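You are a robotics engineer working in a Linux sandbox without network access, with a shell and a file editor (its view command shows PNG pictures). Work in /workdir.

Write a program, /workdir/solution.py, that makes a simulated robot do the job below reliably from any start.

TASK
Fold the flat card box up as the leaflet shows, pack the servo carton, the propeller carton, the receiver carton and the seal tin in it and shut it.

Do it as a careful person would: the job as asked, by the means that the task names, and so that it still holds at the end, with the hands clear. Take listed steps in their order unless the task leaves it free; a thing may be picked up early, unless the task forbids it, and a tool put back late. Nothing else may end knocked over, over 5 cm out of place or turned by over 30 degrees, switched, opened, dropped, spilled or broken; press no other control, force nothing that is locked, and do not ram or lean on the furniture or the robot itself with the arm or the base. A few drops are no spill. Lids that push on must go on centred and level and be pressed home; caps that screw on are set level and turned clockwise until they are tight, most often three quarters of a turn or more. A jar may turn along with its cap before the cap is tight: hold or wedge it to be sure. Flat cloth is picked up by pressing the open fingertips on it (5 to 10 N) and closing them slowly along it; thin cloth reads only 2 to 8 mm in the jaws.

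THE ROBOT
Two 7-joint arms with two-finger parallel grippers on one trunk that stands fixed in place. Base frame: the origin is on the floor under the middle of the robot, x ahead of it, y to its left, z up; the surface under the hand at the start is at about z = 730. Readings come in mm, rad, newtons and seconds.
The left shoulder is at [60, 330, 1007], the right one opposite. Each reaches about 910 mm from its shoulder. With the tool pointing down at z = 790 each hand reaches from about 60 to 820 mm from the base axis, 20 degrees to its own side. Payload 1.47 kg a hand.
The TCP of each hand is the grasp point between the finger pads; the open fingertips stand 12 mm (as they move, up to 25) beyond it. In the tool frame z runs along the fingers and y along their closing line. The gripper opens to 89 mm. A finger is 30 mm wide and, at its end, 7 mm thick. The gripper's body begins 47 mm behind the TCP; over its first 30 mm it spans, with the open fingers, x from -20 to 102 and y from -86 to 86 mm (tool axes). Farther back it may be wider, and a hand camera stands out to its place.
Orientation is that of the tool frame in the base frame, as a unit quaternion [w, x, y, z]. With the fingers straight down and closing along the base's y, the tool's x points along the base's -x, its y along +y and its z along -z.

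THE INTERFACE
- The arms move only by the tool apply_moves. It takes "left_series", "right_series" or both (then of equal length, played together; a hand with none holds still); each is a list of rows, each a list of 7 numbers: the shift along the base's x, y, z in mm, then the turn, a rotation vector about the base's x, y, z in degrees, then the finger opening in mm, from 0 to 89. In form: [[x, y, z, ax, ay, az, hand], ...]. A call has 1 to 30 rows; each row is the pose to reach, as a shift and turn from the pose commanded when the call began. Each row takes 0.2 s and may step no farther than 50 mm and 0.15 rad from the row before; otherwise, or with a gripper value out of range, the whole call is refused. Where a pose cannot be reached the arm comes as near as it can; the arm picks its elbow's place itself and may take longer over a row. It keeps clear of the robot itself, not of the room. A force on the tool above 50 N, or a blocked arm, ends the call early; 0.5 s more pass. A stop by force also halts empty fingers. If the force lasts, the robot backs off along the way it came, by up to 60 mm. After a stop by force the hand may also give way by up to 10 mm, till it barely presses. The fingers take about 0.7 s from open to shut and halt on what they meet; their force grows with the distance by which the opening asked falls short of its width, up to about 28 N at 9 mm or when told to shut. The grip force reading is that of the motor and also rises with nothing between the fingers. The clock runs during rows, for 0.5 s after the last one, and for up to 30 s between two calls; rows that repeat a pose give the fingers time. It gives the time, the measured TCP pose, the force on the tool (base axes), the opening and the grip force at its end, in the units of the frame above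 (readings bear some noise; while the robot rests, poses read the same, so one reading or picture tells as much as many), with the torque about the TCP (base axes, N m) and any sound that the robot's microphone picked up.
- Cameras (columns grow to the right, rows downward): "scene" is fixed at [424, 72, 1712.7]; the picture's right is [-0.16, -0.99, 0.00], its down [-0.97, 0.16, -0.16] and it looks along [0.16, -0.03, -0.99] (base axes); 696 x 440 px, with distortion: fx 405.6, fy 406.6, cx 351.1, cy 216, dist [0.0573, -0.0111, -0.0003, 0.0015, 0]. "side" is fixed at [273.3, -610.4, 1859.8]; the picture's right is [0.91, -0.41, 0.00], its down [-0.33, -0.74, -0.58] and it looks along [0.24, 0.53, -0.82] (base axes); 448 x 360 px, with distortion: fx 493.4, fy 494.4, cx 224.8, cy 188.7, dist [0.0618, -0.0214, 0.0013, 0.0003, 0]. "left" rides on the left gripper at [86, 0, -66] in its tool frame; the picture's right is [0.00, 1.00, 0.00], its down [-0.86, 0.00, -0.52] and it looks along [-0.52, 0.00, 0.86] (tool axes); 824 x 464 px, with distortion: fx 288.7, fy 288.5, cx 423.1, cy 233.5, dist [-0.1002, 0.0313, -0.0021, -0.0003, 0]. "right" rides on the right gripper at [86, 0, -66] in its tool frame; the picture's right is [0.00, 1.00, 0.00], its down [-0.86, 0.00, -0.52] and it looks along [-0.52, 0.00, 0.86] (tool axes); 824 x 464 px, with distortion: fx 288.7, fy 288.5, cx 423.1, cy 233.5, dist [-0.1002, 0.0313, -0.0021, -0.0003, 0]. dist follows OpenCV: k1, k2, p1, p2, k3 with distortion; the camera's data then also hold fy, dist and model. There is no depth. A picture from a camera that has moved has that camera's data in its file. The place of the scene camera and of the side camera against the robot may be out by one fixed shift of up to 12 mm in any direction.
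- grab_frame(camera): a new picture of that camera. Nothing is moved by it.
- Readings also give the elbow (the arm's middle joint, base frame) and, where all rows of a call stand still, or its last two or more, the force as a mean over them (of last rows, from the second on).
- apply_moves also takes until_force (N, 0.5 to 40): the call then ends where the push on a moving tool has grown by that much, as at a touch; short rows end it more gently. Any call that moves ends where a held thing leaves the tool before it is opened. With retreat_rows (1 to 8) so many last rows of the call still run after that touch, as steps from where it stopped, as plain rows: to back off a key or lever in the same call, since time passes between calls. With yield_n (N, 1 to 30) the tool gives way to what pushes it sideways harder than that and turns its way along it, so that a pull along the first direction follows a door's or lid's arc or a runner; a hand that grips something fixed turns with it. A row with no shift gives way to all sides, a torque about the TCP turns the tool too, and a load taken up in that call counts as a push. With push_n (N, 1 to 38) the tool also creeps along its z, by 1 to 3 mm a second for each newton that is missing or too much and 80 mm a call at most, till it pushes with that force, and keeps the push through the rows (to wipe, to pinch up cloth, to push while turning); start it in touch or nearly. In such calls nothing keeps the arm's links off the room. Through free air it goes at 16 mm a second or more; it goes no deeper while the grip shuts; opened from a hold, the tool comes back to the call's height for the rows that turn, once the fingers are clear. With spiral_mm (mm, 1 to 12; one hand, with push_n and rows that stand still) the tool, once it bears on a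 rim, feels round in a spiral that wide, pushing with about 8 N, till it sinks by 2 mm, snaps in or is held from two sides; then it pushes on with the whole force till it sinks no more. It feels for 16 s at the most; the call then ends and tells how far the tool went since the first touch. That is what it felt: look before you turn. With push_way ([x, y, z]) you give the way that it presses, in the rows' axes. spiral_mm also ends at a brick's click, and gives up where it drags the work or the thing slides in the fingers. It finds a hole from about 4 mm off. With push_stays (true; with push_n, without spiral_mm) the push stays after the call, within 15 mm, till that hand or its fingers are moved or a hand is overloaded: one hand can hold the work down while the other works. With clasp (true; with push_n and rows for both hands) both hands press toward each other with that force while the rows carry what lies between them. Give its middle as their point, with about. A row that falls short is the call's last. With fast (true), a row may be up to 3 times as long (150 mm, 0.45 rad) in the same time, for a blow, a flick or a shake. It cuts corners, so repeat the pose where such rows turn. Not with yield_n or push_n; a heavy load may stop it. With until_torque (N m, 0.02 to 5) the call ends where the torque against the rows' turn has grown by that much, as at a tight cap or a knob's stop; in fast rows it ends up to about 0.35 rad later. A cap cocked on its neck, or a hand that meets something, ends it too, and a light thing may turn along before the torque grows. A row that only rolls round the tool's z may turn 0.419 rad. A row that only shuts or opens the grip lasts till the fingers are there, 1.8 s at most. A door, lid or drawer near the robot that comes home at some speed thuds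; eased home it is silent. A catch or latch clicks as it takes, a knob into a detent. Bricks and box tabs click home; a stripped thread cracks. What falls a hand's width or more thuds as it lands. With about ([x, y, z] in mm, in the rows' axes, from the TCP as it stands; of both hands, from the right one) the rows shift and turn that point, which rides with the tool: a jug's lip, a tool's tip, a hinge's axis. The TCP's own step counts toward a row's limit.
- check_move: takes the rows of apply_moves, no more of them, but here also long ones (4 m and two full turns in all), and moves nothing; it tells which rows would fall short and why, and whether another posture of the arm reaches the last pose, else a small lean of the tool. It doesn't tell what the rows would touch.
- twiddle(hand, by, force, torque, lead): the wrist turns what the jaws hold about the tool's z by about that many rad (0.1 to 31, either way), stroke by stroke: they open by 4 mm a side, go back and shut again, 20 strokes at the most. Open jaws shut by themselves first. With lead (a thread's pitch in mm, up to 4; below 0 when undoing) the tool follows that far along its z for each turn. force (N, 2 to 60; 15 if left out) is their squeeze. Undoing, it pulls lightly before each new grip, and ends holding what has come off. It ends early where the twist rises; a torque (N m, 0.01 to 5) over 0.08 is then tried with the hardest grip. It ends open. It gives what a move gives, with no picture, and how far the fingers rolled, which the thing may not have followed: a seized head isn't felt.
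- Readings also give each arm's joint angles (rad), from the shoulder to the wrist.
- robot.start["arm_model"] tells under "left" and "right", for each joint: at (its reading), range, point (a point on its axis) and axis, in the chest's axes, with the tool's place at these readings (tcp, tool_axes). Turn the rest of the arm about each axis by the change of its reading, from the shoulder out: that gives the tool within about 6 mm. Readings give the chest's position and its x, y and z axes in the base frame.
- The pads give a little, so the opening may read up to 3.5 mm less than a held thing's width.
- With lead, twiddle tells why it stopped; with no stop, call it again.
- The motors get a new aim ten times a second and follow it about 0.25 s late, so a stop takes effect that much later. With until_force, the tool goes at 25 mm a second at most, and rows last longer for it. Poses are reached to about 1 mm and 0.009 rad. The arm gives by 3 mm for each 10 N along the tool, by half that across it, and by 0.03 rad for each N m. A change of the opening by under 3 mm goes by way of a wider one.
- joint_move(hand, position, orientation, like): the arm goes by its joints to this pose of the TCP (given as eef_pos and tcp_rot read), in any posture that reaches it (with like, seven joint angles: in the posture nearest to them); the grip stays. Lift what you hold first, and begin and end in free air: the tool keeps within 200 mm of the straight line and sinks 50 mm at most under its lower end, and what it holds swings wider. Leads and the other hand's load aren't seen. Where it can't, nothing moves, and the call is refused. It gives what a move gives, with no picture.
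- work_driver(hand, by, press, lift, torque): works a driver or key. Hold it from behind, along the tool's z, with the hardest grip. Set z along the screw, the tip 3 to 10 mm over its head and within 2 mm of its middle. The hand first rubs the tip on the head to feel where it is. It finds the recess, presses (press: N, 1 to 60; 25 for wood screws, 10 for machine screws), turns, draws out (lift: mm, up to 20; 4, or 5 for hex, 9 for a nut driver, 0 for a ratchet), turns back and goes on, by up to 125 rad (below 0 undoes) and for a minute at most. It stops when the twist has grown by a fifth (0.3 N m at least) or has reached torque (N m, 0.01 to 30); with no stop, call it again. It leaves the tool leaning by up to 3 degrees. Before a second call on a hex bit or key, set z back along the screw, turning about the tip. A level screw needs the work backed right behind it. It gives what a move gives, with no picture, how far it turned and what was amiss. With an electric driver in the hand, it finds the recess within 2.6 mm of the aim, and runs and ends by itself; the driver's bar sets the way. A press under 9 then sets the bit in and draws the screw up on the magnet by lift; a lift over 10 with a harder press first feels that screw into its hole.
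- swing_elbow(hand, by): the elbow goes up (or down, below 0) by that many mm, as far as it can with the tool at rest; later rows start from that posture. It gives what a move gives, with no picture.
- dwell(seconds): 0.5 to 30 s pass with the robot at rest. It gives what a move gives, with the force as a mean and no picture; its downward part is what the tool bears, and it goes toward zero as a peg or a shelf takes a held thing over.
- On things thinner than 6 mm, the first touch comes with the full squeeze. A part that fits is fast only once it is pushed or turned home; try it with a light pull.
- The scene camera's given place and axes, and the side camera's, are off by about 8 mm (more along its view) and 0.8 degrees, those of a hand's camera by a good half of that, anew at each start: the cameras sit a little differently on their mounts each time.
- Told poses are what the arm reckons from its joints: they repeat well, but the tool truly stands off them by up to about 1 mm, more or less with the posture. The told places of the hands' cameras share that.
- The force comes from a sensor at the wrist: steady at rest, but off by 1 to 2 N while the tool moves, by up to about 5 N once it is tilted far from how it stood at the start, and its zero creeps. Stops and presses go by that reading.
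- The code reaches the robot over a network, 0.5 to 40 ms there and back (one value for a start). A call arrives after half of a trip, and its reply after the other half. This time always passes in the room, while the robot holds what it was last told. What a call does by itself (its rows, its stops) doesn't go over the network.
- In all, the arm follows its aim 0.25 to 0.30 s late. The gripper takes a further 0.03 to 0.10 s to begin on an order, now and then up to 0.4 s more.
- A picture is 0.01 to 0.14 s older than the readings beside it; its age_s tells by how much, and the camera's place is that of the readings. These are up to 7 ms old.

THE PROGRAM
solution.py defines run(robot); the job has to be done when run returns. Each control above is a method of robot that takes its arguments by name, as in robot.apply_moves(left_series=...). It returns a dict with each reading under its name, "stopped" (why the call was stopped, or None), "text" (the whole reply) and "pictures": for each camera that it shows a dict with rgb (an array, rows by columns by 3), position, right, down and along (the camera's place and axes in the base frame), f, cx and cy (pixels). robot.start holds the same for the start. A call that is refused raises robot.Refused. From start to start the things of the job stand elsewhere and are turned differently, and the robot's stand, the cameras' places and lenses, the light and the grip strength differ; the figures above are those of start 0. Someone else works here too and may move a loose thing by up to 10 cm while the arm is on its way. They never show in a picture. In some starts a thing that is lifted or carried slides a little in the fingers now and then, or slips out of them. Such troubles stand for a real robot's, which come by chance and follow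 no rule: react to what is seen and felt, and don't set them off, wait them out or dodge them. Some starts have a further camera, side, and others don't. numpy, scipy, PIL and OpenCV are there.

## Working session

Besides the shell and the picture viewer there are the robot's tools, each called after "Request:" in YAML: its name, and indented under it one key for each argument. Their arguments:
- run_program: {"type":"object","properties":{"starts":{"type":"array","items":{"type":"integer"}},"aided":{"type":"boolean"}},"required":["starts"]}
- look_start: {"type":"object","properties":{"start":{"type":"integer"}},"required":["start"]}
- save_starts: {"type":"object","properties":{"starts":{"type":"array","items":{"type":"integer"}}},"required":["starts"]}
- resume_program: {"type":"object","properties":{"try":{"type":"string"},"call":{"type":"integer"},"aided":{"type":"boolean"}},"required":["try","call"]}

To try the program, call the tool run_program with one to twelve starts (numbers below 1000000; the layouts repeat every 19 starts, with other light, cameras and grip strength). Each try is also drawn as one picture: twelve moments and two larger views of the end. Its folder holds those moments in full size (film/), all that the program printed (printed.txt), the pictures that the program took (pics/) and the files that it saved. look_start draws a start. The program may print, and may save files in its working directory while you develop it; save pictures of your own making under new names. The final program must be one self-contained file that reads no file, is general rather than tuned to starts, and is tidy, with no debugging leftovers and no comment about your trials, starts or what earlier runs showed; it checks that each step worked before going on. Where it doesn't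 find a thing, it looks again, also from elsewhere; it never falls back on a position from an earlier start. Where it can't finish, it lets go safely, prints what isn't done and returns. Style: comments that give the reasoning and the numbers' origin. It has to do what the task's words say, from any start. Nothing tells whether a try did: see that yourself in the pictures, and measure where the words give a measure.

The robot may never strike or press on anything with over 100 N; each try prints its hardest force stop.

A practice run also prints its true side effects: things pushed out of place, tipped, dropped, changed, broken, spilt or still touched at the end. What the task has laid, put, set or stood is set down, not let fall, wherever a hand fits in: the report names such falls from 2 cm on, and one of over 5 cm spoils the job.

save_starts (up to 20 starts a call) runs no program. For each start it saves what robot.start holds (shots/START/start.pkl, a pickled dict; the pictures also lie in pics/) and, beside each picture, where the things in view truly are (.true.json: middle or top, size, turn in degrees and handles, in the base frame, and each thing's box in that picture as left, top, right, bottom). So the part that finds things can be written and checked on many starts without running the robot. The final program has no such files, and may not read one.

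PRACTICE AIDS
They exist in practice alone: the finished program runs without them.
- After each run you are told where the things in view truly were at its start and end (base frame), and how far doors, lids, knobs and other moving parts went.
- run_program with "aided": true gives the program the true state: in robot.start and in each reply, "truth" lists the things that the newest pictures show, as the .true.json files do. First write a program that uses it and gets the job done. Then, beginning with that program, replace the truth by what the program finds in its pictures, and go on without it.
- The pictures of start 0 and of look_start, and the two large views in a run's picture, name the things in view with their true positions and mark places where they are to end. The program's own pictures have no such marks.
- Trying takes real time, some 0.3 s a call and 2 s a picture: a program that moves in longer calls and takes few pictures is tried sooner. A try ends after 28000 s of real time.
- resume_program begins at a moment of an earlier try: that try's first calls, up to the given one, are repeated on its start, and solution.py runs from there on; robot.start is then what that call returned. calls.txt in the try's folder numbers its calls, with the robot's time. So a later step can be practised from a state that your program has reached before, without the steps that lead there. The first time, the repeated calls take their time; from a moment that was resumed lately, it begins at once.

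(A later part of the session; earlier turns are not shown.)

```bash
cd /workdir; cat src/p2_see.py
```

```text
# ---------------------------------------------------------------- seeing

class Plan:
    """A raster of the table as seen from above; rows run along x, columns along y."""

    def __init__(self, cell, x=(120, 960), y=(-520, 560)):
        self.cell, self.origin = cell, vec(x[0], y[0])
        self.xy = np.stack(np.meshgrid(np.arange(*x, cell), np.arange(*y, cell), indexing='ij'), -1).astype(float)
        self.shape = self.xy.shape[:2]

    def draw(self, outlines):
        """The cells that the convex hulls of these point sets cover."""
        return draw_hulls([((np.asarray(o)[:, :2] - self.origin) / self.cell)[:, ::-1] for o in outlines], self.shape)


COARSE, FINE = Plan(4), Plan(2)


def draw_hulls(point_sets, shape):
    mask = np.zeros(shape, np.uint8)
    for points in point_sets:
        cv2.fillConvexPoly(mask, cv2.convexHull(np.round(np.clip(points, -9999, 9999) * 8).astype(np.int32)), 1, shift=3)
    return mask


def sample(layer, pixels):
    pixels = pixels.astype(np.float32)
    return cv2.remap(layer, pixels[..., 0], pixels[..., 1], cv2.INTER_LINEAR)


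def disc(radius):
    return cv2.getStructuringElement(cv2.MORPH_ELLIPSE, (2 * radius + 1, 2 * radius + 1))


class View:
    """An undistorted picture. mount is the camera's error of place (mm) and of turn
    (degrees) in its own axes; white is the table's colour as this camera sees it."""

    def __init__(self, picture, mount=None, white=None):
        self.focal = vec(picture['f'], picture.get('fy', picture['f']))
        self.centre = vec(picture['cx'], picture['cy'])
        self.position = vec(*picture['position'])
        self.axes = np.column_stack([picture['right'], picture['down'], picture['along']]).astype(float)
        self.mount = np.zeros(6) if mount is None else mount
        lens = np.array([[self.focal[0], 0, self.centre[0]], [0, self.focal[1], self.centre[1]], [0, 0, 1]])
        rgb = cv2.undistort(np.asarray(picture['rgb'], np.float32), lens, vec(*picture.get('dist', [0] * 5)))
        rgb = cv2.GaussianBlur(rgb, (0, 0), 0.8)
        self.shape = rgb.shape[:2]
        self.white = self.table_colour(rgb) if white is None else white
        self.rgb = rgb / self.white
        logs = np.log(self.rgb + 0.02)
        self.chroma = np.stack([logs[..., 0] - logs[..., 1], logs[..., 2] - logs[..., 1]], -1)
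        self.chroma[(rgb.max(-1) > 252) & (rgb.min(-1) > 220)] = 0   # burnt-out table has lost its cast
        # The black fingers hide what is behind them; thin dark lines are edges, not fingers.
        dark = (self.rgb.max(-1) < 0.36) & (np.linalg.norm(self.chroma, axis=-1) < 0.25)
        dark = cv2.dilate(cv2.morphologyEx(dark.astype(np.uint8), cv2.MORPH_OPEN, disc(4)), disc(4))
        self.open = (1 - dark).astype(np.float32)
        self.matches = {}

    def table_colour(self, rgb):
        """The table is the brightest large thing in the working area."""
        area = Plan(8, (250, 800), (-300, 300))
        colours = self.from_above(rgb, area).reshape(-1, 3)
        colours = colours[(colours.min(1) > 20) & (colours.max(1) < 252)]
        if len(colours) < 200:
            return np.full(3, max(np.percentile(rgb, 80), 1), np.float32)
        low, high = np.percentile(colours.min(1), [70, 92])
        return np.median(colours[(colours.min(1) >= low) & (colours.min(1) <= high)], 0)

    def project(self, points, mount=None):
        mount = self.mount if mount is None else mount
        seen = ((points - self.position) @ self.axes - mount[:3]) @ turn(mount[3:], 1)
        return seen[..., :2] / np.maximum(seen[..., 2:], 1) * self.focal + self.centre

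    def from_above(self, layer, plan, height=0.0):
        points = np.concatenate([plan.xy, np.full((*plan.shape, 1), TABLE + height)], -1)
        return sample(layer, np.clip(self.project(points), -9999, 9999))

    def match(self, colour):
        """0 for grey, 1 for this colour, in between where the two blur; 0 for other hues."""
        if colour not in self.matches:
            u, v = vec(*colour) / np.dot(colour, colour)
            along = self.chroma[..., 0] * u + self.chroma[..., 1] * v
            across = np.abs(self.chroma[..., 0] * v - self.chroma[..., 1] * u)
            same_hue = (across < 0.2 + 0.4 * along) & (along < 3)
            self.matches[colour] = (np.clip(along, 0, 1.2) * same_hue).astype(np.float32)
        return self.matches[colour]

    def evidence(self, colour):
        """+1 where the colour is, -1 where it is not, 0 where the view is blocked."""
        return np.clip(3 * self.match(colour) - 1.5, -1, 1) * self.open


def agreement(views, evidence, thing):
    """How well the thing's drawn shape covers its colour, in pixels."""
    pieces = thing.pieces()
    return sum(cv2.mean(e, m)[0] * cv2.countNonZero(m) for e, m in
               zip(evidence, (draw_hulls([v.project(p) for p in pieces], v.shape) for v in views)))


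def find_edges(view, colour, pieces, reach):
    """Walks along the outline of the projected pieces and looks across it, this many
    pixels either way, for the edge of the colour. For each point looked at it gives the
    two corners it lies between, their weights, the normal and the distance to the edge
    (nan if there is none)."""
    corners = np.vstack(pieces)
    ends, weights, normals, first = [], [], [], 0
    for piece in pieces:
        hull = cv2.convexHull(piece.astype(np.float32), returnPoints=False)[:, 0] + first
        first += len(piece)
        for i, j in zip(hull, np.roll(hull, -1)):
            run = corners[j] - corners[i]
            length = np.linalg.norm(run)
            count = min(int(length / 4 + 0.5), 200)
            for share in (np.arange(count) + 0.5) / max(count, 1):
                ends.append((i, j))
                weights.append((1 - share, share))
                normals.append((run[1] / length, -run[0] / length))
    ends, weights, normals = np.array(ends, int).reshape(-1, 2), vec(*weights).reshape(-1, 2), vec(*normals).reshape(-1, 2)
    if not len(ends):
        return ends, weights, normals, np.zeros(0)
    points = (corners[ends] * weights[..., None]).sum(1)
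    across = np.arange(-reach - 4, reach + 5)
    lines = points[:, None] + across[None, :, None] * normals[:, None]
    drawn = sample(draw_hulls(pieces, view.shape).astype(np.float32), lines)
    usable = (drawn[:, (across >= 2) & (across <= 6)].max(1) < 0.5) & (sample(view.open, lines)[:, np.abs(across) <= 4].min(1) > 0.9)
    profile, seen = sample(view.match(colour), lines), sample(view.open, lines)
    windows = np.lib.stride_tricks.sliding_window_view(profile, 9, axis=1)
    drop = windows[..., 1:4].mean(-1) - windows[..., 5:8].mean(-1)
    drop *= np.lib.stride_tricks.sliding_window_view(seen, 9, axis=1).min(-1) > 0.9
    best = np.argmax(drop - 0.01 * np.abs(across[4:-4]), 1)
    rows = np.arange(len(best))
    window = windows[rows, best]
    inside, outside = window[:, :2].mean(1), window[:, -2:].mean(1)
    fine = np.clip((window[:, 1:-1] - outside[:, None]) / np.maximum(inside - outside, 0.2)[:, None], 0, 1).sum(1) - 3.5
    distance = np.where(drop[rows, best] > 0.4, best - reach + fine, np.nan)
    return ends[usable], weights[usable], normals[usable], distance[usable]


def fit_outline(views, colour, model, guess, spread, reaches):
    """Moves the model's figures from the guess (good to about spread) till its outline
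    lies on the colour's edges. model(figures) gives the projected pieces for each view.
    Returns the figures and the share of the outline that then lies on an edge."""
    figures, spread = vec(*guess), vec(*spread)
    for reach in (*reaches, None):
        projected = model(figures)
        edges = [find_edges(view, colour, pieces, reach or 3) for view, pieces in zip(views, projected)]
        distance = np.concatenate([e[3] for e in edges])
        found = np.isfinite(distance)
        if found.sum() < 8:
            return figures, 0.0
        if reach is None:
            return figures, np.mean(np.abs(np.where(found, distance, 9)) < 2)

        def offsets(projected):
            return np.concatenate([((np.vstack(pieces)[ends] * weights[..., None]).sum(1) * normals).sum(1)
                                   for pieces, (ends, weights, normals, _) in zip(projected, edges)])[found]

        here = offsets(projected)
        slopes = np.column_stack([(offsets(model(figures + 0.05 * unit)) - here) / 0.05 for unit in np.eye(len(figures))])
        change = np.zeros(len(figures))
        for _ in range(4):
            # Neighbouring points err alike, so each counts as if it were good to 2 px only.
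            trust = 0.25 / (1 + ((distance[found] - slopes @ change) / max(1, reach / 3)) ** 2)
            change = np.linalg.solve(slopes.T * trust @ slopes + np.diag(spread ** -2),
                                     slopes.T * trust @ distance[found] + (guess - figures) / spread ** 2)
        figures = figures + change


def locate_box(views, box, yaws):
    """Searches the whole table for the box in its present shape."""
    evidence = [view.from_above(view.evidence(CARD_COLOUR), COARSE) for view in views]
    around = Plan(COARSE.cell, (-400, 404), (-400, 404))
    best = -np.inf, None
    for yaw in yaws:
        pieces = Box((*box.place[:2], yaw), box.angles).pieces()
        score = 0
        for view, layer in zip(views, evidence):
            # Raised panels hide the table as a shadow cast from the camera would.
            eye = view.position
            shadow = [eye + (p - eye) * ((TABLE - eye[2]) / (p[:, 2:] - eye[2])) - vec(*box.place[:2], 0) for p in pieces]
            score = score + cv2.filter2D(layer, -1, around.draw(shadow).astype(np.float32), borderType=cv2.BORDER_CONSTANT)
        cell = np.unravel_index(np.argmax(score), score.shape)
        best = max(best, (score[cell], (*COARSE.xy[cell], yaw)), key=lambda b: b[0])
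    return Box(best[1], box.angles)


def fit_box(views, box, reaches):
    """Refines the place, and the angles of the panels that are not flat."""
    names = [name for name in PANELS if box.angles[name]]

    def shaped(figures):
        return Box(figures[:3], {**box.angles, **dict(zip(names, figures[3:]))})

    def model(figures):
        pieces = shaped(figures).pieces()
        return [[view.project(p) for p in pieces] for view in views]

    figures, quality = fit_outline(views, CARD_COLOUR, model, [*box.place, *(box.angles[n] for n in names)],
                                   [20, 20, 8] + [3] * len(names), reaches)
    return shaped(figures), quality


def best_shape(views, box, shapes):
    """The box with that one of the given sets of angles which covers the card best."""
    evidence = [view.evidence(CARD_COLOUR) for view in views]
    return max((Box(box.place, {**box.angles, **shape}) for shape in shapes), key=lambda b: agreement(views, evidence, b))


def calibrate(views, hands, box):
    """The hand cameras sit some 5 mm and 0.5 degrees off their told places. Pictures of
    the flat blank with the hands turned different ways tell those errors from its place."""
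    slots = [slice(3, 9) if hand == LEFT else slice(9, 15) for hand in hands]

    def model(figures):
        pieces = Box(figures[:3]).pieces()
        return [[view.project(p, figures[slot]) for p in pieces] for view, slot in zip(views, slots)]

    figures, quality = fit_outline(views, CARD_COLOUR, model, [*box.place] + [0] * 12,
                                   [20, 20, 8] + 2 * [4, 4, 4, 0.6, 0.6, 0.6], (16, 12, 8, 5, 3, 3))
    return Box(figures[:3]), {LEFT: figures[3:9], RIGHT: figures[9:15]}, quality


def fit_item(view, item, reaches=(12, 8, 5, 3, 3)):
    def model(figures):
        return [[view.project(p) for p in Item(item.name, figures, item.level).pieces()]]

    figures, quality = fit_outline([view], item.kind.colour, model, item.place, [20, 20, 20], reaches)
    return Item(item.name, figures, item.level), quality


def find_item(view, name):
    """Tries every patch of the thing's colour and about its size; None if none fits."""
    kind = KINDS[name]
    layer = view.from_above(view.match(kind.colour), FINE, kind.height) > 0.5
    # Closing fills in the print; opening drops the test leads, which are as coloured.
    layer = cv2.morphologyEx(cv2.morphologyEx(layer.astype(np.uint8), cv2.MORPH_CLOSE, disc(2)), cv2.MORPH_OPEN, disc(3))
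    count, _, stats, middles = cv2.connectedComponentsWithStats(layer)
    evidence = [view.evidence(kind.colour)]
    best = 0.7, None
    for area, middle in zip(stats[1:, cv2.CC_STAT_AREA] * FINE.cell ** 2, middles[1:]):
        if not 0.45 < area / (kind.length * kind.width) < 2.5:
            continue
        xy = FINE.origin + middle[::-1] * FINE.cell
        # The patch takes in the sides that face the camera, which draws its middle that way.
        xy = xy + (xy - view.position[:2]) * (kind.height - kind.coloured_from) / 2 / (view.position[2] - TABLE)
        item = max((Item(name, (*xy, yaw)) for yaw in range(-90, 90, 10)), key=lambda i: agreement([view], evidence, i))
        item, quality = fit_item(view, item)
        best = max(best, (quality, item), key=lambda b: b[0])
    return best[1]


def bare_table(view):
    """Cells that show something plain, grey and about as bright as the table."""
    plain = (np.linalg.norm(view.chroma, axis=-1) < 0.12) & (view.rgb.min(-1) > 0.68)
    return view.from_above(plain.astype(np.float32), COARSE) > 0.5


def table_edge(views):
    """The x of the table's near edge. The floor can be nearly as bright as the table, so
    this looks for the longest step up in brightness that has even grey behind it."""
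    plan, lengths = Plan(2, (150, 420), (-400, 450)), 0
    for view in views:
        light = view.from_above(view.rgb.min(-1), plan)
        grey = view.from_above(np.linalg.norm(view.chroma, axis=-1), plan) < 0.2
        near, far, beyond = light[:-12], light[4:-8], light[12:]
        step = grey[:-12] & grey[4:-8] & (near > 0.02) & (near < 0.9 * far) & (far > 0.7) & (np.abs(beyond - far) < 0.05)
        lengths = lengths + step.sum(1)
    return plan.xy[np.argmax(lengths), 0, 0]
```

```bash
cd /workdir; cat src/p3_arm.py
```

```text
# ---------------------------------------------------------------- the arms

Pose = namedtuple('Pose', 'position axes opening')
SHOULDER = {LEFT: vec(60, 330), RIGHT: vec(60, -330)}
OPEN = 89
# The pads are 30 mm wide and 6.5 mm thick, with a round end. From 8 mm above the end
# a bar 16 mm wide backs each pad, which makes a finger 12.5 mm thick.
PAD_HALF, PAD, PAD_END, BAR_HALF, FINGER = 15.0, 6.5, 3.25, 8.0, 12.5
# The wrist can be 695 mm from the shoulder, seen from above, with the fingers on the table.
REACH, HAND_LENGTH = 695.0, 230.0


def tip_length(opening):
    """How far the fingertips stand beyond the TCP: they swing on links 54.7 mm long."""
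    return np.sqrt(54.7 ** 2 - (opening / 2 - 9.5) ** 2) - 29.5


def finger_reach(cosine, sine):
    """How far the shut fingers stand out in the direction (cosine, sine) of tool x and y."""
    return max(PAD_HALF * abs(cosine) + PAD * abs(sine), BAR_HALF * abs(cosine) + FINGER * abs(sine))


def hand_axes(camera, lean=0.0, toward=None):
    """Fingers down, the hand's camera on the side with this heading, and the wrist
    leaning toward another heading, or else toward the camera."""
    toward = camera if toward is None else toward
    return turn(heading(toward + 90), lean) @ turn(UP, camera) @ np.diag([1.0, -1.0, -1.0])


def camera_heading(axes):
    return np.degrees(np.arctan2(axes[1, 0], axes[0, 0]))


def tip_pose(point, axes, opening=0.0, touch=(0, 0, 0)):
    """The pose that puts a spot of the fingers (tool x, tool y, height over the tips) on the point."""
    return Pose(point - axes @ vec(touch[0], touch[1], tip_length(opening) - touch[2]), axes, opening)


def shifted(pose, shift):
    return pose._replace(position=pose.position + shift)


def bearing(hand, position):
    return np.degrees(np.arctan2(*(position[:2] - SHOULDER[hand])[::-1]))


def rotation_vector(axes, start):
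    return Rotation.from_matrix(axes @ start.T).as_rotvec(degrees=True)


def hand_clearance(pose, points):
    """The least distance from the points to the fingers, their links, the body and the camera."""
    half, tip = pose.opening / 2, tip_length(pose.opening)
    blocks = [((-PAD_HALF, half, tip - 46), (PAD_HALF, half + PAD, tip)),
              ((-BAR_HALF, half, tip - 46), (BAR_HALF, half + FINGER, tip - 8)),
              ((-20, 0, -47), (20, half + 40, tip - 42)),
              ((-40, 0, -80), (40, 60 + half * 0.65, -47)),
              ((-57, 0, -230), (50, 50, -80)),
              ((20, 0, -100), (112, 20, -62))]
    local = (points - pose.position) @ pose.axes
    local[:, 1] = np.abs(local[:, 1])
    return min(np.linalg.norm(np.maximum(np.maximum(vec(*low) - local, local - vec(*high)), 0), axis=1).min()
               for low, high in blocks) if len(points) else np.inf


class Arms:
    """Moves the hands to poses of the base frame, by keeping track of what is commanded."""

    def __init__(self, robot):
        self.robot, self.reading, self.heard = robot, robot.start, ''
        self.aim = {hand: self.measured(hand) for hand in SIGN}

    def measured(self, hand):
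        w, x, y, z = self.reading[hand + '_tcp_rot']
        return Pose(vec(*self.reading[hand + '_eef_pos']), Rotation.from_quat([x, y, z, w]).as_matrix(), self.width(hand))

    def width(self, hand):
        return float(self.reading[hand + '_gripper_width'])

    def force(self, hand):
        return vec(*self.reading.get(hand + '_mean force', self.reading[hand + '_contact_force']))

    def sync(self, hand):
        self.aim[hand] = self.measured(hand)._replace(opening=self.aim[hand].opening)

    def take(self, reading):
        self.reading = reading
        self.heard += str(reading.get('heard') or '')

    def wait(self, seconds):
        self.take(self.robot.dwell(seconds=seconds))

    def split(self, paths, step):
        """Rows of poses along the paths, within the limits of 50 mm and 8.6 degrees a row."""
        rows, last = [], {hand: self.aim[hand] for hand in paths}
        for poses in zip(*paths.values()):
            goal = dict(zip(paths, poses))
            turns = {h: rotation_vector(goal[h].axes, last[h].axes) for h in goal}
            count = max(int(np.ceil(max(np.linalg.norm(goal[h].position - last[h].position) / step,
                                        np.linalg.norm(turns[h]) / 7.5, 1))) for h in goal)
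            for share in np.arange(1, count + 1) / count:
                rows.append({h: Pose(last[h].position + share * (goal[h].position - last[h].position),
                                     turn(turns[h], share) @ last[h].axes,
                                     last[h].opening + share * (goal[h].opening - last[h].opening)) for h in goal})
            last = goal
        return rows

    def move(self, paths, step=40, hold=0, carrying=False, **options):
        """Plays a list of poses for each hand in paths, and stays for hold rows at the end.
        Returns whether a touch (until_force) ended it."""
        rows = self.split({hand: list(path) + [path[-1]] * hold for hand, path in paths.items()}, step)
        interruptions = 0
        while rows:
            # 22 rows cannot add up to half a turn, where a rotation vector would flip.
            batch, start = rows[:22], dict(self.aim)
            self.take(self.robot.apply_moves(**options, **{hand + '_series': [
                [*map(float, row[hand].position - start[hand].position),
                 *map(float, rotation_vector(row[hand].axes, start[hand].axes)),
                 float(np.clip(row[hand].opening, 0, OPEN))] for row in batch] for hand in paths}))
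            stopped = self.reading['stopped'] or ''
            short = ' '.join(str(v) for k, v in self.reading.items() if 'out of reach' in k)
            number = re.search(r'row (\d+)', stopped or short)
            done = min(int(number.group(1)), len(batch)) if number else len(batch)
            self.aim.update(batch[done - 1])
            if "row's line" in stopped:
                for hand in paths:
                    self.aim[hand] = self.nearest_on_path(hand, [start[hand]] + [row[hand] for row in batch[:done]])
                return True
            rows = rows[done:]
            if stopped or short:
                interruptions += 1
                # A degree of turn counts as the 2.5 mm that it makes half way up the hand.
                missed = max(max(np.linalg.norm(self.measured(h).position - self.aim[h].position),
                                 2.5 * np.linalg.norm(rotation_vector(self.measured(h).axes, self.aim[h].axes))) for h in paths)
                for hand in paths:
                    self.sync(hand)
                # Card that was only pressed or pushed counts as held, and its parting ends a call too.
                harmless = 'held thing left' in stopped and not carrying
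                if (stopped and not harmless) or (not stopped and missed > 20) or interruptions > 10:
                    raise Failed(stopped or 'an arm fell short: ' + short)
                rows = self.split({h: [row[h] for row in rows or batch[-1:] * harmless] for h in paths}, step)
        return False

    def nearest_on_path(self, hand, path):
        """After a touch the commanded pose lies on the rows' line, as far as the tool got."""
        here = self.measured(hand).position
        points = [b._replace(position=a.position + share * (b.position - a.position))
                  for a, b in zip(path, path[1:]) for share in np.linspace(0, 1, 41)]
        return min(points, key=lambda p: np.linalg.norm(p.position - here))

    def go(self, hand, *poses, **options):
        return self.move({hand: poses}, **options)

    def grip(self, hand, opening):
        self.go(hand, self.aim[hand]._replace(opening=opening), hold=3)

    def travel(self, goals, height=0.0, **options):
        """Through free air: straight up till the tips are this high over the table, across
        and straight down. Then the commanded poses are set to the measured ones, which
        takes out the arm's sag from the moves that follow."""
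        def raised(pose):
            return shifted(pose, UP * max(0, TABLE + height + tip_length(pose.opening) - pose.position[2]))

        starts = {hand: raised(self.aim[hand]) for hand in goals}
        if any(starts[h].position[2] > self.aim[h].position[2] + 1 for h in goals):
            self.move({hand: [starts[hand]] for hand in goals}, **options)
        self.move({hand: self.swing(hand, starts[hand], raised(goal)) + [raised(goal), goal]
                   for hand, goal in goals.items()}, hold=1, **options)
        for hand in goals:
            self.sync(hand)

    @staticmethod
    def swing(hand, start, goal):
        """Poses from start to goal that turn the way round in which the camera never
        points at the shoulder: the last joint ends there."""
        ends = []
        for pose in (start, goal):
            sine = np.cross(pose.axes[:, 2], UP)
            lean = sine * np.degrees(1 / np.sinc(np.arccos(np.clip(-pose.axes[2, 2], -1, 1)) / np.pi))
            ahead = bearing(hand, pose.position)
            ends.append(vec(*pose.position, *lean, ahead + wrap(camera_heading(turn(lean, -1) @ pose.axes) - ahead), pose.opening))
        return [Pose(v[:3], turn(v[3:6], 1) @ hand_axes(v[6]), v[7]) for v in np.linspace(*ends, 4)[1:]]

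    def elbow_up(self, hand, pose):
        """Goes to the pose with the elbow straight over the arm. In that posture the last
        joint alone turns the hand, and has the most room both ways."""
        ahead = bearing(hand, pose.position)
        roll = wrap(ahead - camera_heading(pose.axes))
        first, last = (-SIGN[hand] * np.radians([ahead, roll])).tolist()   # the left arm is a mirror image
        x, y, z, w = Rotation.from_matrix(pose.axes).as_quat().tolist()
        self.take(self.robot.joint_move(hand=hand, position=pose.position.tolist(), orientation=[w, x, y, z],
                                        like=[first, 0.1, 0, 1.9, 0, 1.1, last]))
        self.sync(hand)
```

```bash
cd /workdir; sed -n 1,400p src/p4_job.py
```

```text
# ---------------------------------------------------------------- the job

LOOK_HEIGHT = 200.0   # of the fingertips: over all of the box in any shape, and it fills the picture
GOOD_FIT = 0.75       # share of an outline that must lie on an edge in the pictures
TRIES = 4
# Shapes of the front wall: on its way up, and rolled over the ears, which pulls the sides square.
CURLED = [{'front wall': wall, 'wall top': top, 'inner wall': inner}
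          for wall in range(0, 76, 10) for top in range(0, 91, 30) for inner in (0, 30, 60)]
ROLLED = {name: 90 for name in PANELS if 'side' in name or 'front' in name or name in ('wall top', 'inner wall')}
PINCH_Y = -25.0       # the right hand pinches the front wall off its middle, which leaves room for the left
LOW, OVER_WALL = 28.0, 64.0   # how high a thing is carried: over the others (20 mm), over a wall (50 mm)
LANE = -215.0         # the hand's camera swings 112 mm round, and the right wing stands at y = -85
TOUCHING = 200.0      # the cost of a grasp that has no room
Grasp = namedtuple('Grasp', 'cost item axes width opening lift packs')


class Job:
    def __init__(self, robot):
        self.robot, self.arms = robot, Arms(robot)
        self.mounts, self.whites = {}, {}
        self.box = self.free_table = self.places = self.station = None
        self.items, self.loose = {}, list(KINDS)

    # ------------------------------------------------------------ looking

    def at(self, point, axes, opening=0.0, touch=(0, 0, 0)):
        """tip_pose in the box frame."""
        return tip_pose(self.box.to_base(point), self.box.axes @ axes, opening, touch)

    def tip(self, hand, touch=(0, 0, 0)):
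        """Where that spot of the fingers is now, in the box frame."""
        pose = self.arms.measured(hand)
        return self.box.to_own(pose.position + pose.axes @ vec(touch[0], touch[1], tip_length(self.arms.aim[hand].opening)))

    def view(self, camera):
        picture = self.robot.grab_frame(camera=camera)['pictures'][camera]
        return View(picture, self.mounts.get(camera), self.whites.get(camera))

    def lookout(self, hand, x=0.0, camera=90, y=150):
        """Beside the box, camera outermost, so that each hand sees the far wall against the table."""
        x, y, _ = self.box.to_base((x, SIGN[hand] * y, 0))
        return tip_pose(vec(min(x, 560), y, TABLE + LOOK_HEIGHT), hand_axes(SIGN[hand] * camera), OPEN)

    def look(self, shapes=({},), x=0.0):
        """Finds the box's place and angles; shapes lists what the last step may have left."""
        for shift, camera in ((0, 90), (60, 60), (-40, 30)):
            self.arms.travel({hand: self.lookout(hand, x + shift, camera) for hand in SIGN}, LOOK_HEIGHT)
            views = [self.view(hand) for hand in SIGN]
            box = self.box
            for search in (False, True):
                if search:   # it is not where it was: someone or something has moved it
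                    box = locate_box(views, best_shape(views, box, shapes), box.place[2] + steps(-60, 60, 4))
                for reaches in ((12, 8, 5), (5, 3, 3)):
                    box, quality = fit_box(views, best_shape(views, box, shapes), reaches)
                if quality > GOOD_FIT:
                    moved = np.linalg.norm(box.place[:2] - self.box.place[:2])
                    self.box = box
                    if moved < 40 or not search:
                        self.notice_items(views[1])
                        return
                    break
        if quality <= GOOD_FIT:
            raise Failed('the box is not to be seen in any shape that it should have')

    def notice_items(self, view):
        """Notes the loose things that this view shows to have been moved (by 10 cm at most)."""
        for name in self.loose:
            item = find_item(view, name)
            if item and 10 < np.linalg.norm(item.place[:2] - self.items[name].place[:2]) < 130:
                self.items[name] = item

    def check_place(self, hand, shapes=({},)):
        """A look with one hand's camera, as it stands, just before the box is touched."""
        views = [self.view(hand)]
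        box, quality = fit_box(views, best_shape(views, self.box, shapes), (10, 6, 3, 3))
        if quality < 0.6 or np.linalg.norm(box.place[:2] - self.box.place[:2]) > 15:
            raise Failed('the box has moved')
        self.box.place = box.place

    def survey(self):
        """Finds the blank, calibrates the hand cameras on it, and finds the table's edge."""
        pictures = self.robot.start['pictures']
        views = [View(pictures[camera]) for camera in (LEFT, RIGHT, 'scene')]
        self.box = locate_box(views, Box((450, 100, 0)), range(-180, 180, 5))
        for hand in sorted(SIGN, key=lambda h: -SIGN[h] * (self.lookout(h).position - self.arms.aim[h].position)[1]):
            self.arms.elbow_up(hand, shifted(self.lookout(hand, y=190), 40 * UP))
        for _ in range(TRIES):
            views, hands = [], []
            for x, camera, y, rise in ((0, 90, 190, 40), (60, 0, 130, 30), (30, 90, 150, -20)):
                self.arms.travel({hand: shifted(self.lookout(hand, x, camera, y), rise * UP) for hand in SIGN})
                views += [self.view(hand) for hand in SIGN]
                hands += list(SIGN)
            box = locate_box(views, self.box, range(-180, 180, 4))
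            self.box, mounts, quality = calibrate(views, hands, box)
            if quality > GOOD_FIT:
                self.mounts = mounts
                self.whites = {hand: np.median([v.white for v, h in zip(views, hands) if h == hand], 0) for hand in SIGN}
                break
        else:
            raise Failed('the flat box is not to be found')
        view, edge = self.find_items(KINDS), table_edge(views)
        self.free_table = bare_table(view) & (COARSE.xy[..., 0] > edge)
        self.plan_places(edge)

    def find_items(self, names):
        """The things lie to the right of the box. Looks there with the camera turned that
        way, then from other places till all are found. Returns the first view."""
        first, missing = None, list(names)
        beside = self.box.place[1] - 220
        for x, y, camera in ((520, beside, 90), (420, beside - 60, 150), (560, beside - 100, 0),
                             (520, beside - 150, 90), (480, beside + 60, -80)):
            self.arms.travel({RIGHT: tip_pose(vec(x, y, TABLE + 250), hand_axes(camera), OPEN)}, LOOK_HEIGHT)
            view = self.view(RIGHT)
            first = first or view
            for name in list(missing):
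                item = find_item(view, name)
                if item:
                    self.items[name] = item
                    missing.remove(name)
            if not missing:
                return first
        raise Failed('not found: ' + ', '.join(missing))

    def plan_places(self, edge):
        """Chooses where the box is folded, creased and shut, so that both arms reach all of it."""
        # The front hook needs the inner wall, 179 mm ahead, on the table, and its hand clear of
        # the other shoulder. The flap's hook, 330 mm behind, needs the box as near as it can stand.
        tray_x, lid_x = max(455, edge + 195), max(370, edge + 65)
        # To the left stand other things, so the box takes no more room there than it had. The
        # right hand has to reach the right back ear, and, leaning, past the right wing's hinge.
        leftmost = np.vstack(self.box.pieces())[:, 1].max()
        y = min(self.box.place[1], leftmost - 137,
                SHOULDER[RIGHT][1] + np.sqrt(REACH ** 2 - (tray_x + 117 - SHOULDER[RIGHT][0]) ** 2) + 84,
                SHOULDER[RIGHT][1] + np.sqrt((REACH + 20) ** 2 - (lid_x + 200 - SHOULDER[RIGHT][0]) ** 2) + 50)
        # For shutting, the right hand works under the left arm unless the box is near the middle.
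        self.places = {'tray': vec(tray_x, y, 0), 'lid': vec(lid_x, y, 0), 'shut': vec(max(425, edge + 110), min(y, 110), 0)}

    # ------------------------------------------------------------ moving the small things

    def obstacles(self, item):
        """Points on the edges of the box and of the other things near this one. The hand comes
        from above, so what lies under such a point is closed to it as well."""
        loops = [other.pieces()[0][len(other.outline()):] for name, other in self.items.items() if name != item.name]
        loops += [piece[len(piece) // 2:] for piece in self.box.pieces()]
        points = np.vstack([np.linspace(a, b, 2 + int(np.linalg.norm(b - a) / 6))
                            for loop in loops for a, b in zip(loop, np.roll(loop, -1, 0))])
        points = points[np.linalg.norm(points[:, :2] - item.place[:2], axis=1) < 220]
        points = np.vstack([points - depth * UP for depth in range(0, 180, 20)])
        return points[points[:, 2] > TABLE + 5]

    def grasp_pose(self, grasp, item, opening, rise=0.0):
        """The TCP's height does not change as the fingers shut, though the tips' does."""
        tips = item.to_base((0, 0, item.level + grasp.lift + rise))
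        return tip_pose(tips, item.axes @ grasp.axes, grasp.width)._replace(opening=opening)

    def plan_grasp(self, item):
        """The best way to take it: the hand clear of everything, upright if that is possible,
        and across its width, since only so can it be packed."""
        obstacles, kind, grasps = self.obstacles(item), item.kind, []
        for camera in range(0, 360, 15 if item.round else 90):
            askew = abs(wrap(camera + item.place[2] - bearing(RIGHT, item.place)))
            width = kind.length if camera % 180 else kind.width
            for lean in range(0, 51, 10):   # away from the camera, which would come down on the table
                wrist = item.to_base(-HAND_LENGTH * cos_sin(lean)[1] * heading(camera))
                if askew > (115 if lean else 155) or np.linalg.norm(wrist[:2] - SHOULDER[RIGHT]) > REACH:
                    continue
                for spare in (22, 15, 9):
                    # The tips stay 6 mm over the table, the lower corner of leaning ones 4.5 mm.
                    grasp = Grasp(0, item, hand_axes(camera, -lean), width, width + spare,
                                  max(6, 4.5 + PAD_HALF * cos_sin(lean)[1]), lean == 0 and width == kind.width)
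                    clear = hand_clearance(self.grasp_pose(grasp, item, grasp.opening), obstacles)
                    cost = 12 * max(0, 8 - clear) + 30 * (not grasp.packs) + lean + askew / 20 - spare / 3
                    grasps.append(grasp._replace(cost=cost + TOUCHING * (clear < 0.5)))
        if not grasps:
            raise Failed(f'the {item.name} is out of reach')
        return min(grasps, key=lambda g: g.cost)

    def pick(self, name):
        """Takes a thing after a close look, and returns the grasp. It may have been moved
        since it was seen, so the look is repeated till it lies where the hand is aimed."""
        for _ in range(TRIES):
            item = self.items[name]
            grasp = self.plan_grasp(item)
            self.arms.travel({RIGHT: self.grasp_pose(grasp, item, grasp.opening, 50)}, LOOK_HEIGHT)
            view = self.view(RIGHT)
            seen, quality = fit_item(view, item)
            if quality < 0.6:
                seen = find_item(view, name)
            if seen is None:
                self.find_items([name])
                continue
            self.items[name] = seen
            if item.round:
                seen.place[2] = item.place[2]
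            if np.linalg.norm(seen.place[:2] - item.place[:2]) < 8 and abs(seen.place[2] - item.place[2]) < 10:
                break
        else:
            raise Failed(f'the {name} does not lie still')
        self.arms.go(RIGHT, self.grasp_pose(grasp, seen, grasp.opening, 25), step=12)
        if self.arms.go(RIGHT, self.grasp_pose(grasp, seen, grasp.opening), step=5, hold=1, until_force=6):
            raise Failed(f'the fingers came down on something at the {name}')
        self.arms.grip(RIGHT, 0)
        if abs(self.arms.width(RIGHT) - grasp.width + 1) > 3.5:
            self.arms.grip(RIGHT, grasp.opening)
            raise Failed(f'the fingers did not shut on the {name}')
        return grasp._replace(item=seen)

    def carry(self, grasp, *poses):
        self.arms.go(RIGHT, *poses, step=30, hold=1, carrying=True)
        if self.arms.width(RIGHT) < grasp.width - 5:
            raise Failed(f'the {grasp.item.name} slipped out')

    def bring(self, grasp, goal):
        """Carries the thing till it is over the goal: low, so that a slip does no harm, and by
        way of a lane beside the box, where the turning hand cannot meet the lid."""
        x, y, _ = self.box.to_own(grasp.item.to_base((0, 0, 0)))
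        start = self.grasp_pose(grasp, grasp.item, 0, OVER_WALL if max(abs(x), abs(y)) < 135 else LOW)
        lane = shifted(start, vec(0, min(0, LANE - y), 0))
        self.carry(grasp, start, start, lane, *self.arms.swing(RIGHT, lane, self.grasp_pose(grasp, goal, 0, LOW)))

    def put(self, grasp, goal):
        """From above the goal: down till it touches, let go, and up."""
        self.carry(grasp, self.grasp_pose(grasp, goal, 0, LOW - 3))
        self.arms.go(RIGHT, self.grasp_pose(grasp, goal, 0, -6), step=3, until_force=3, carrying=True)
        self.arms.grip(RIGHT, grasp.width + 7)
        self.arms.go(RIGHT, self.grasp_pose(grasp, goal, grasp.width + 7, 70), step=15)
        self.items[goal.name] = goal

    def work_area(self):
        """The cells where the box and the fingers will go."""
        area = COARSE.draw([np.vstack([Box(self.places[key]).to_base(prism(rectangle(-250, 335, -150, 150), 0, 0))
                                       for key in ('tray', 'lid')])])
        if self.station is None:   # the first side is folded where the box lies, and then it is slid
            swept = [p for place in np.linspace(self.box.place, self.places['tray'], 12) for p in Box(place).pieces()]
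            swept.append(self.box.to_base(prism(rectangle(-15, 15, -172, -130), 0, 0)))
            area |= cv2.dilate(COARSE.draw(swept), disc(3))
        return area > 0

    def park(self, grasp):
        """Sets the held thing on the nearest bare spot that is out of the way and in easy reach."""
        item = grasp.item
        others = COARSE.draw([other.pieces()[0] for name, other in self.items.items() if name != item.name])
        room = cv2.distanceTransform((self.free_table & ~self.work_area()).astype(np.uint8), cv2.DIST_C, 3) * COARSE.cell
        fingers = cv2.dilate(others, np.ones((19, 27), np.uint8)) == 0   # 36 mm along x, 52 mm along y
        good = fingers & (np.linalg.norm(COARSE.xy - SHOULDER[RIGHT], axis=-1) < REACH - 15) & (room > 20)
        if not good.any():
            raise Failed(f'there is no room to set the {item.name} aside')
        cost = np.linalg.norm(COARSE.xy - item.place[:2], axis=-1) + 25 * np.maximum(0, 40 - room)
        xy = COARSE.xy[np.unravel_index(np.argmin(np.where(good, cost, np.inf)), COARSE.shape)]
        goal = Item(item.name, (*xy, -camera_heading(grasp.axes)))
        self.bring(grasp, goal)
        self.put(grasp, goal)

    def make_room(self):
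        """Sets aside the loose things that lie in the work area."""
        for _ in range(3 * len(KINDS)):
            area = self.work_area()
            grasps = [self.plan_grasp(self.items[name]) for name in self.loose if area[COARSE.draw(self.items[name].pieces()) > 0].any()]
            if not grasps:
                return
            try:
                self.park(self.pick(min(grasps, key=lambda g: g.cost).item.name))
            except Failed as trouble:
                self.recover(trouble)
                self.find_items(self.loose)
        raise Failed('things lie in the way of the box')

    # ------------------------------------------------------------ steps that are checked

    def recover(self, trouble):
        """Lets go, and takes the hands up out of the way."""
        print('Trying again:', trouble)
        for hand in SIGN:
            self.withdraw(hand)

    def withdraw(self, hand):
        self.arms.sync(hand)
        pose = self.arms.aim[hand]
        if pose.opening < min(self.arms.width(hand) - 2, 10):
            self.arms.grip(hand, self.arms.width(hand) + 12)
            pose = self.arms.aim[hand]
        if pose.position[2] < TABLE + 120:
            self.arms.go(hand, shifted(pose, -80 * pose.axes[:, 2]), step=15, hold=1)
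            self.arms.sync(hand)   # a push that stayed has moved the commanded pose

    def until(self, what, done, action, shapes=({},), x=0.0):
        """Does the action and looks, till the look shows that it is done."""
        for attempt in range(TRIES):
            if done():
                return
            try:
                self.make_room()
                action(attempt)
            except Failed as trouble:
                self.recover(trouble)
            self.look(shapes, x)
        if not done():
            raise Failed(what)

    def pin(self, hand, xy, camera, lean, opening=70):
        """Presses the box on the table with the open fingertips' corners. The hand leans away
        from the work, and keeps pressing while the other one moves."""
        axes = hand_axes(camera, lean)

        def pose(depth):
            return self.at(vec(*xy, 3) + depth * axes[:, 2], axes, opening, (PAD_HALF, 0, 0))

        self.bring_back()
        self.arms.travel({hand: pose(-70)}, LOOK_HEIGHT - 20)
        self.check_place(OTHER[hand])
        self.arms.go(hand, pose(-5), step=20, hold=1)
        self.arms.go(hand, pose(7), step=3, hold=2)
        self.arms.go(hand, self.arms.aim[hand], hold=2, push_n=25, push_stays=True, push_way=[0, 0, -1])
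        self.check_place(OTHER[hand])

    def release(self, worker):
        """The working hand goes up first, so that the box is pinned as long as it is near."""
        pose = self.arms.aim[worker]
        self.arms.go(worker, shifted(pose, UP * max(0, TABLE + 110 - pose.position[2])))
        self.withdraw(OTHER[worker])

    def box_is_at(self, place, slack=1):
        return (np.abs(self.box.place - place) < slack * vec(8, 8, 4)).all()

    def bring_back(self):
        """The box may have been moved from the place where the arms reach all of it."""
        if self.station is not None and not self.box_is_at(self.station, 3):
            self.move_box(self.station)

    def move_box(self, goal, lay_flat=False):
        """Pinches a side wall and slides the box to the goal; a tipped tray can be laid flat first."""
        hand = LEFT if self.box.angles['left side'] else RIGHT

        def done():
            return self.box_is_at(goal) and not (lay_flat and self.box.angles['tray'] > 5)

        def action(_):
            tipped = self.box.angles['tray']
            end = 0 if lay_flat else tipped

            def pose(place, angle, opening, rise=0.0):
                box, (c, s) = Box(place), cos_sin(angle)
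                axes = hand_axes(0, angle - tipped / 2)
                # The tips go half way down the wall, which is above the packed things.
                point = vec(HALF_LENGTH - 80 * c + 26 * s, SIGN[hand] * HALF_WIDTH, HALF_CARD + 80 * s + 26 * c)
                return tip_pose(box.to_base(point - rise * axes[:, 2]), box.axes @ axes, 3)._replace(opening=opening)

            self.arms.travel({hand: pose(self.box.place, tipped, 40, 55), OTHER[hand]: self.lookout(OTHER[hand], y=220)}, LOOK_HEIGHT)
            self.check_place(OTHER[hand])
            place = self.box.place
            self.arms.go(hand, pose(place, tipped, 40, 40), pose(place, tipped, 40), step=15)
            self.arms.grip(hand, 0)
            if not 0.5 < self.arms.width(hand) < 6:
                raise Failed('the fingers did not shut on the wall')
            self.box = Box(goal, {**self.box.angles, 'tray': end, 'back wall': self.box.angles['back wall'] + tipped - end})
            self.arms.go(hand, *(pose(place, a, 0, 1.5) for a in steps(tipped, end, 4)),
                         *(pose(p, end, 0, 1.5) for p in np.linspace(place, goal, 10)), pose(goal, end, 0), step=10, hold=1)
            self.arms.grip(hand, 28)
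            self.arms.go(hand, pose(goal, end, 28, 60), step=15)

        self.until('the box cannot be moved', done, action)
        self.station = goal

    # ------------------------------------------------------------ creases

    def feel_table(self, hand, pose):
        """The tips' height when they just touch the table; pose(z) is a spot clear of the card."""
        self.arms.travel({hand: pose(8)}, LOOK_HEIGHT - 20)
        if not self.arms.go(hand, pose(-4), step=2, until_force=3):
            raise Failed('the table was not felt')
        height = self.tip(hand)[2]
        if height > 2.2:
            raise Failed('the fingers came down on something')
        self.arms.go(hand, pose(height + 0.1))
        return height + 0.1

    def crease(self, hand, name, length, along, hook_camera, push_camera, over):
        """Folds a panel that lies on the table, with the shut fingers, to the angle over.

        Nothing fits under flat card. So the fingers press against its edge and rise, and
        friction takes the edge along. It springs back, but stays open enough for the
        fingers to get under it, and from there they push it over."""
        panel = PANELS[name]
        out = heading(panel.heading)
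        hinge = vec(*panel.hinge, 0) + along
        narrow = (-PAD_HALF * round(cos_sin(hook_camera - panel.heading)[0]), 0, 0)
        contact = length - 11   # where the fingers bear on the panel, from its hinge
        table = 0.0

        def hook(distance, height):
            return self.at(hinge + distance * out + height * UP, hand_axes(hook_camera), 0, narrow)

        def push(angle):
            c, s = cos_sin(angle)
            camera = np.interp(angle, [55, 90], [hook_camera, push_camera])
            if angle <= 90:   # the edge runs up the fingers' side
                distance = length * c + HALF_CARD + finger_reach(*cos_sin(camera - panel.heading))
                height, lean = min(length * s - 10, contact), 0
            elif (push_camera - panel.heading) % 180 == 0:   # a pad's corner bears on the panel
                distance, height, lean = contact * c + HALF_CARD * s + PAD_HALF, contact * s + HALF_CARD * (1 - c), 0
```

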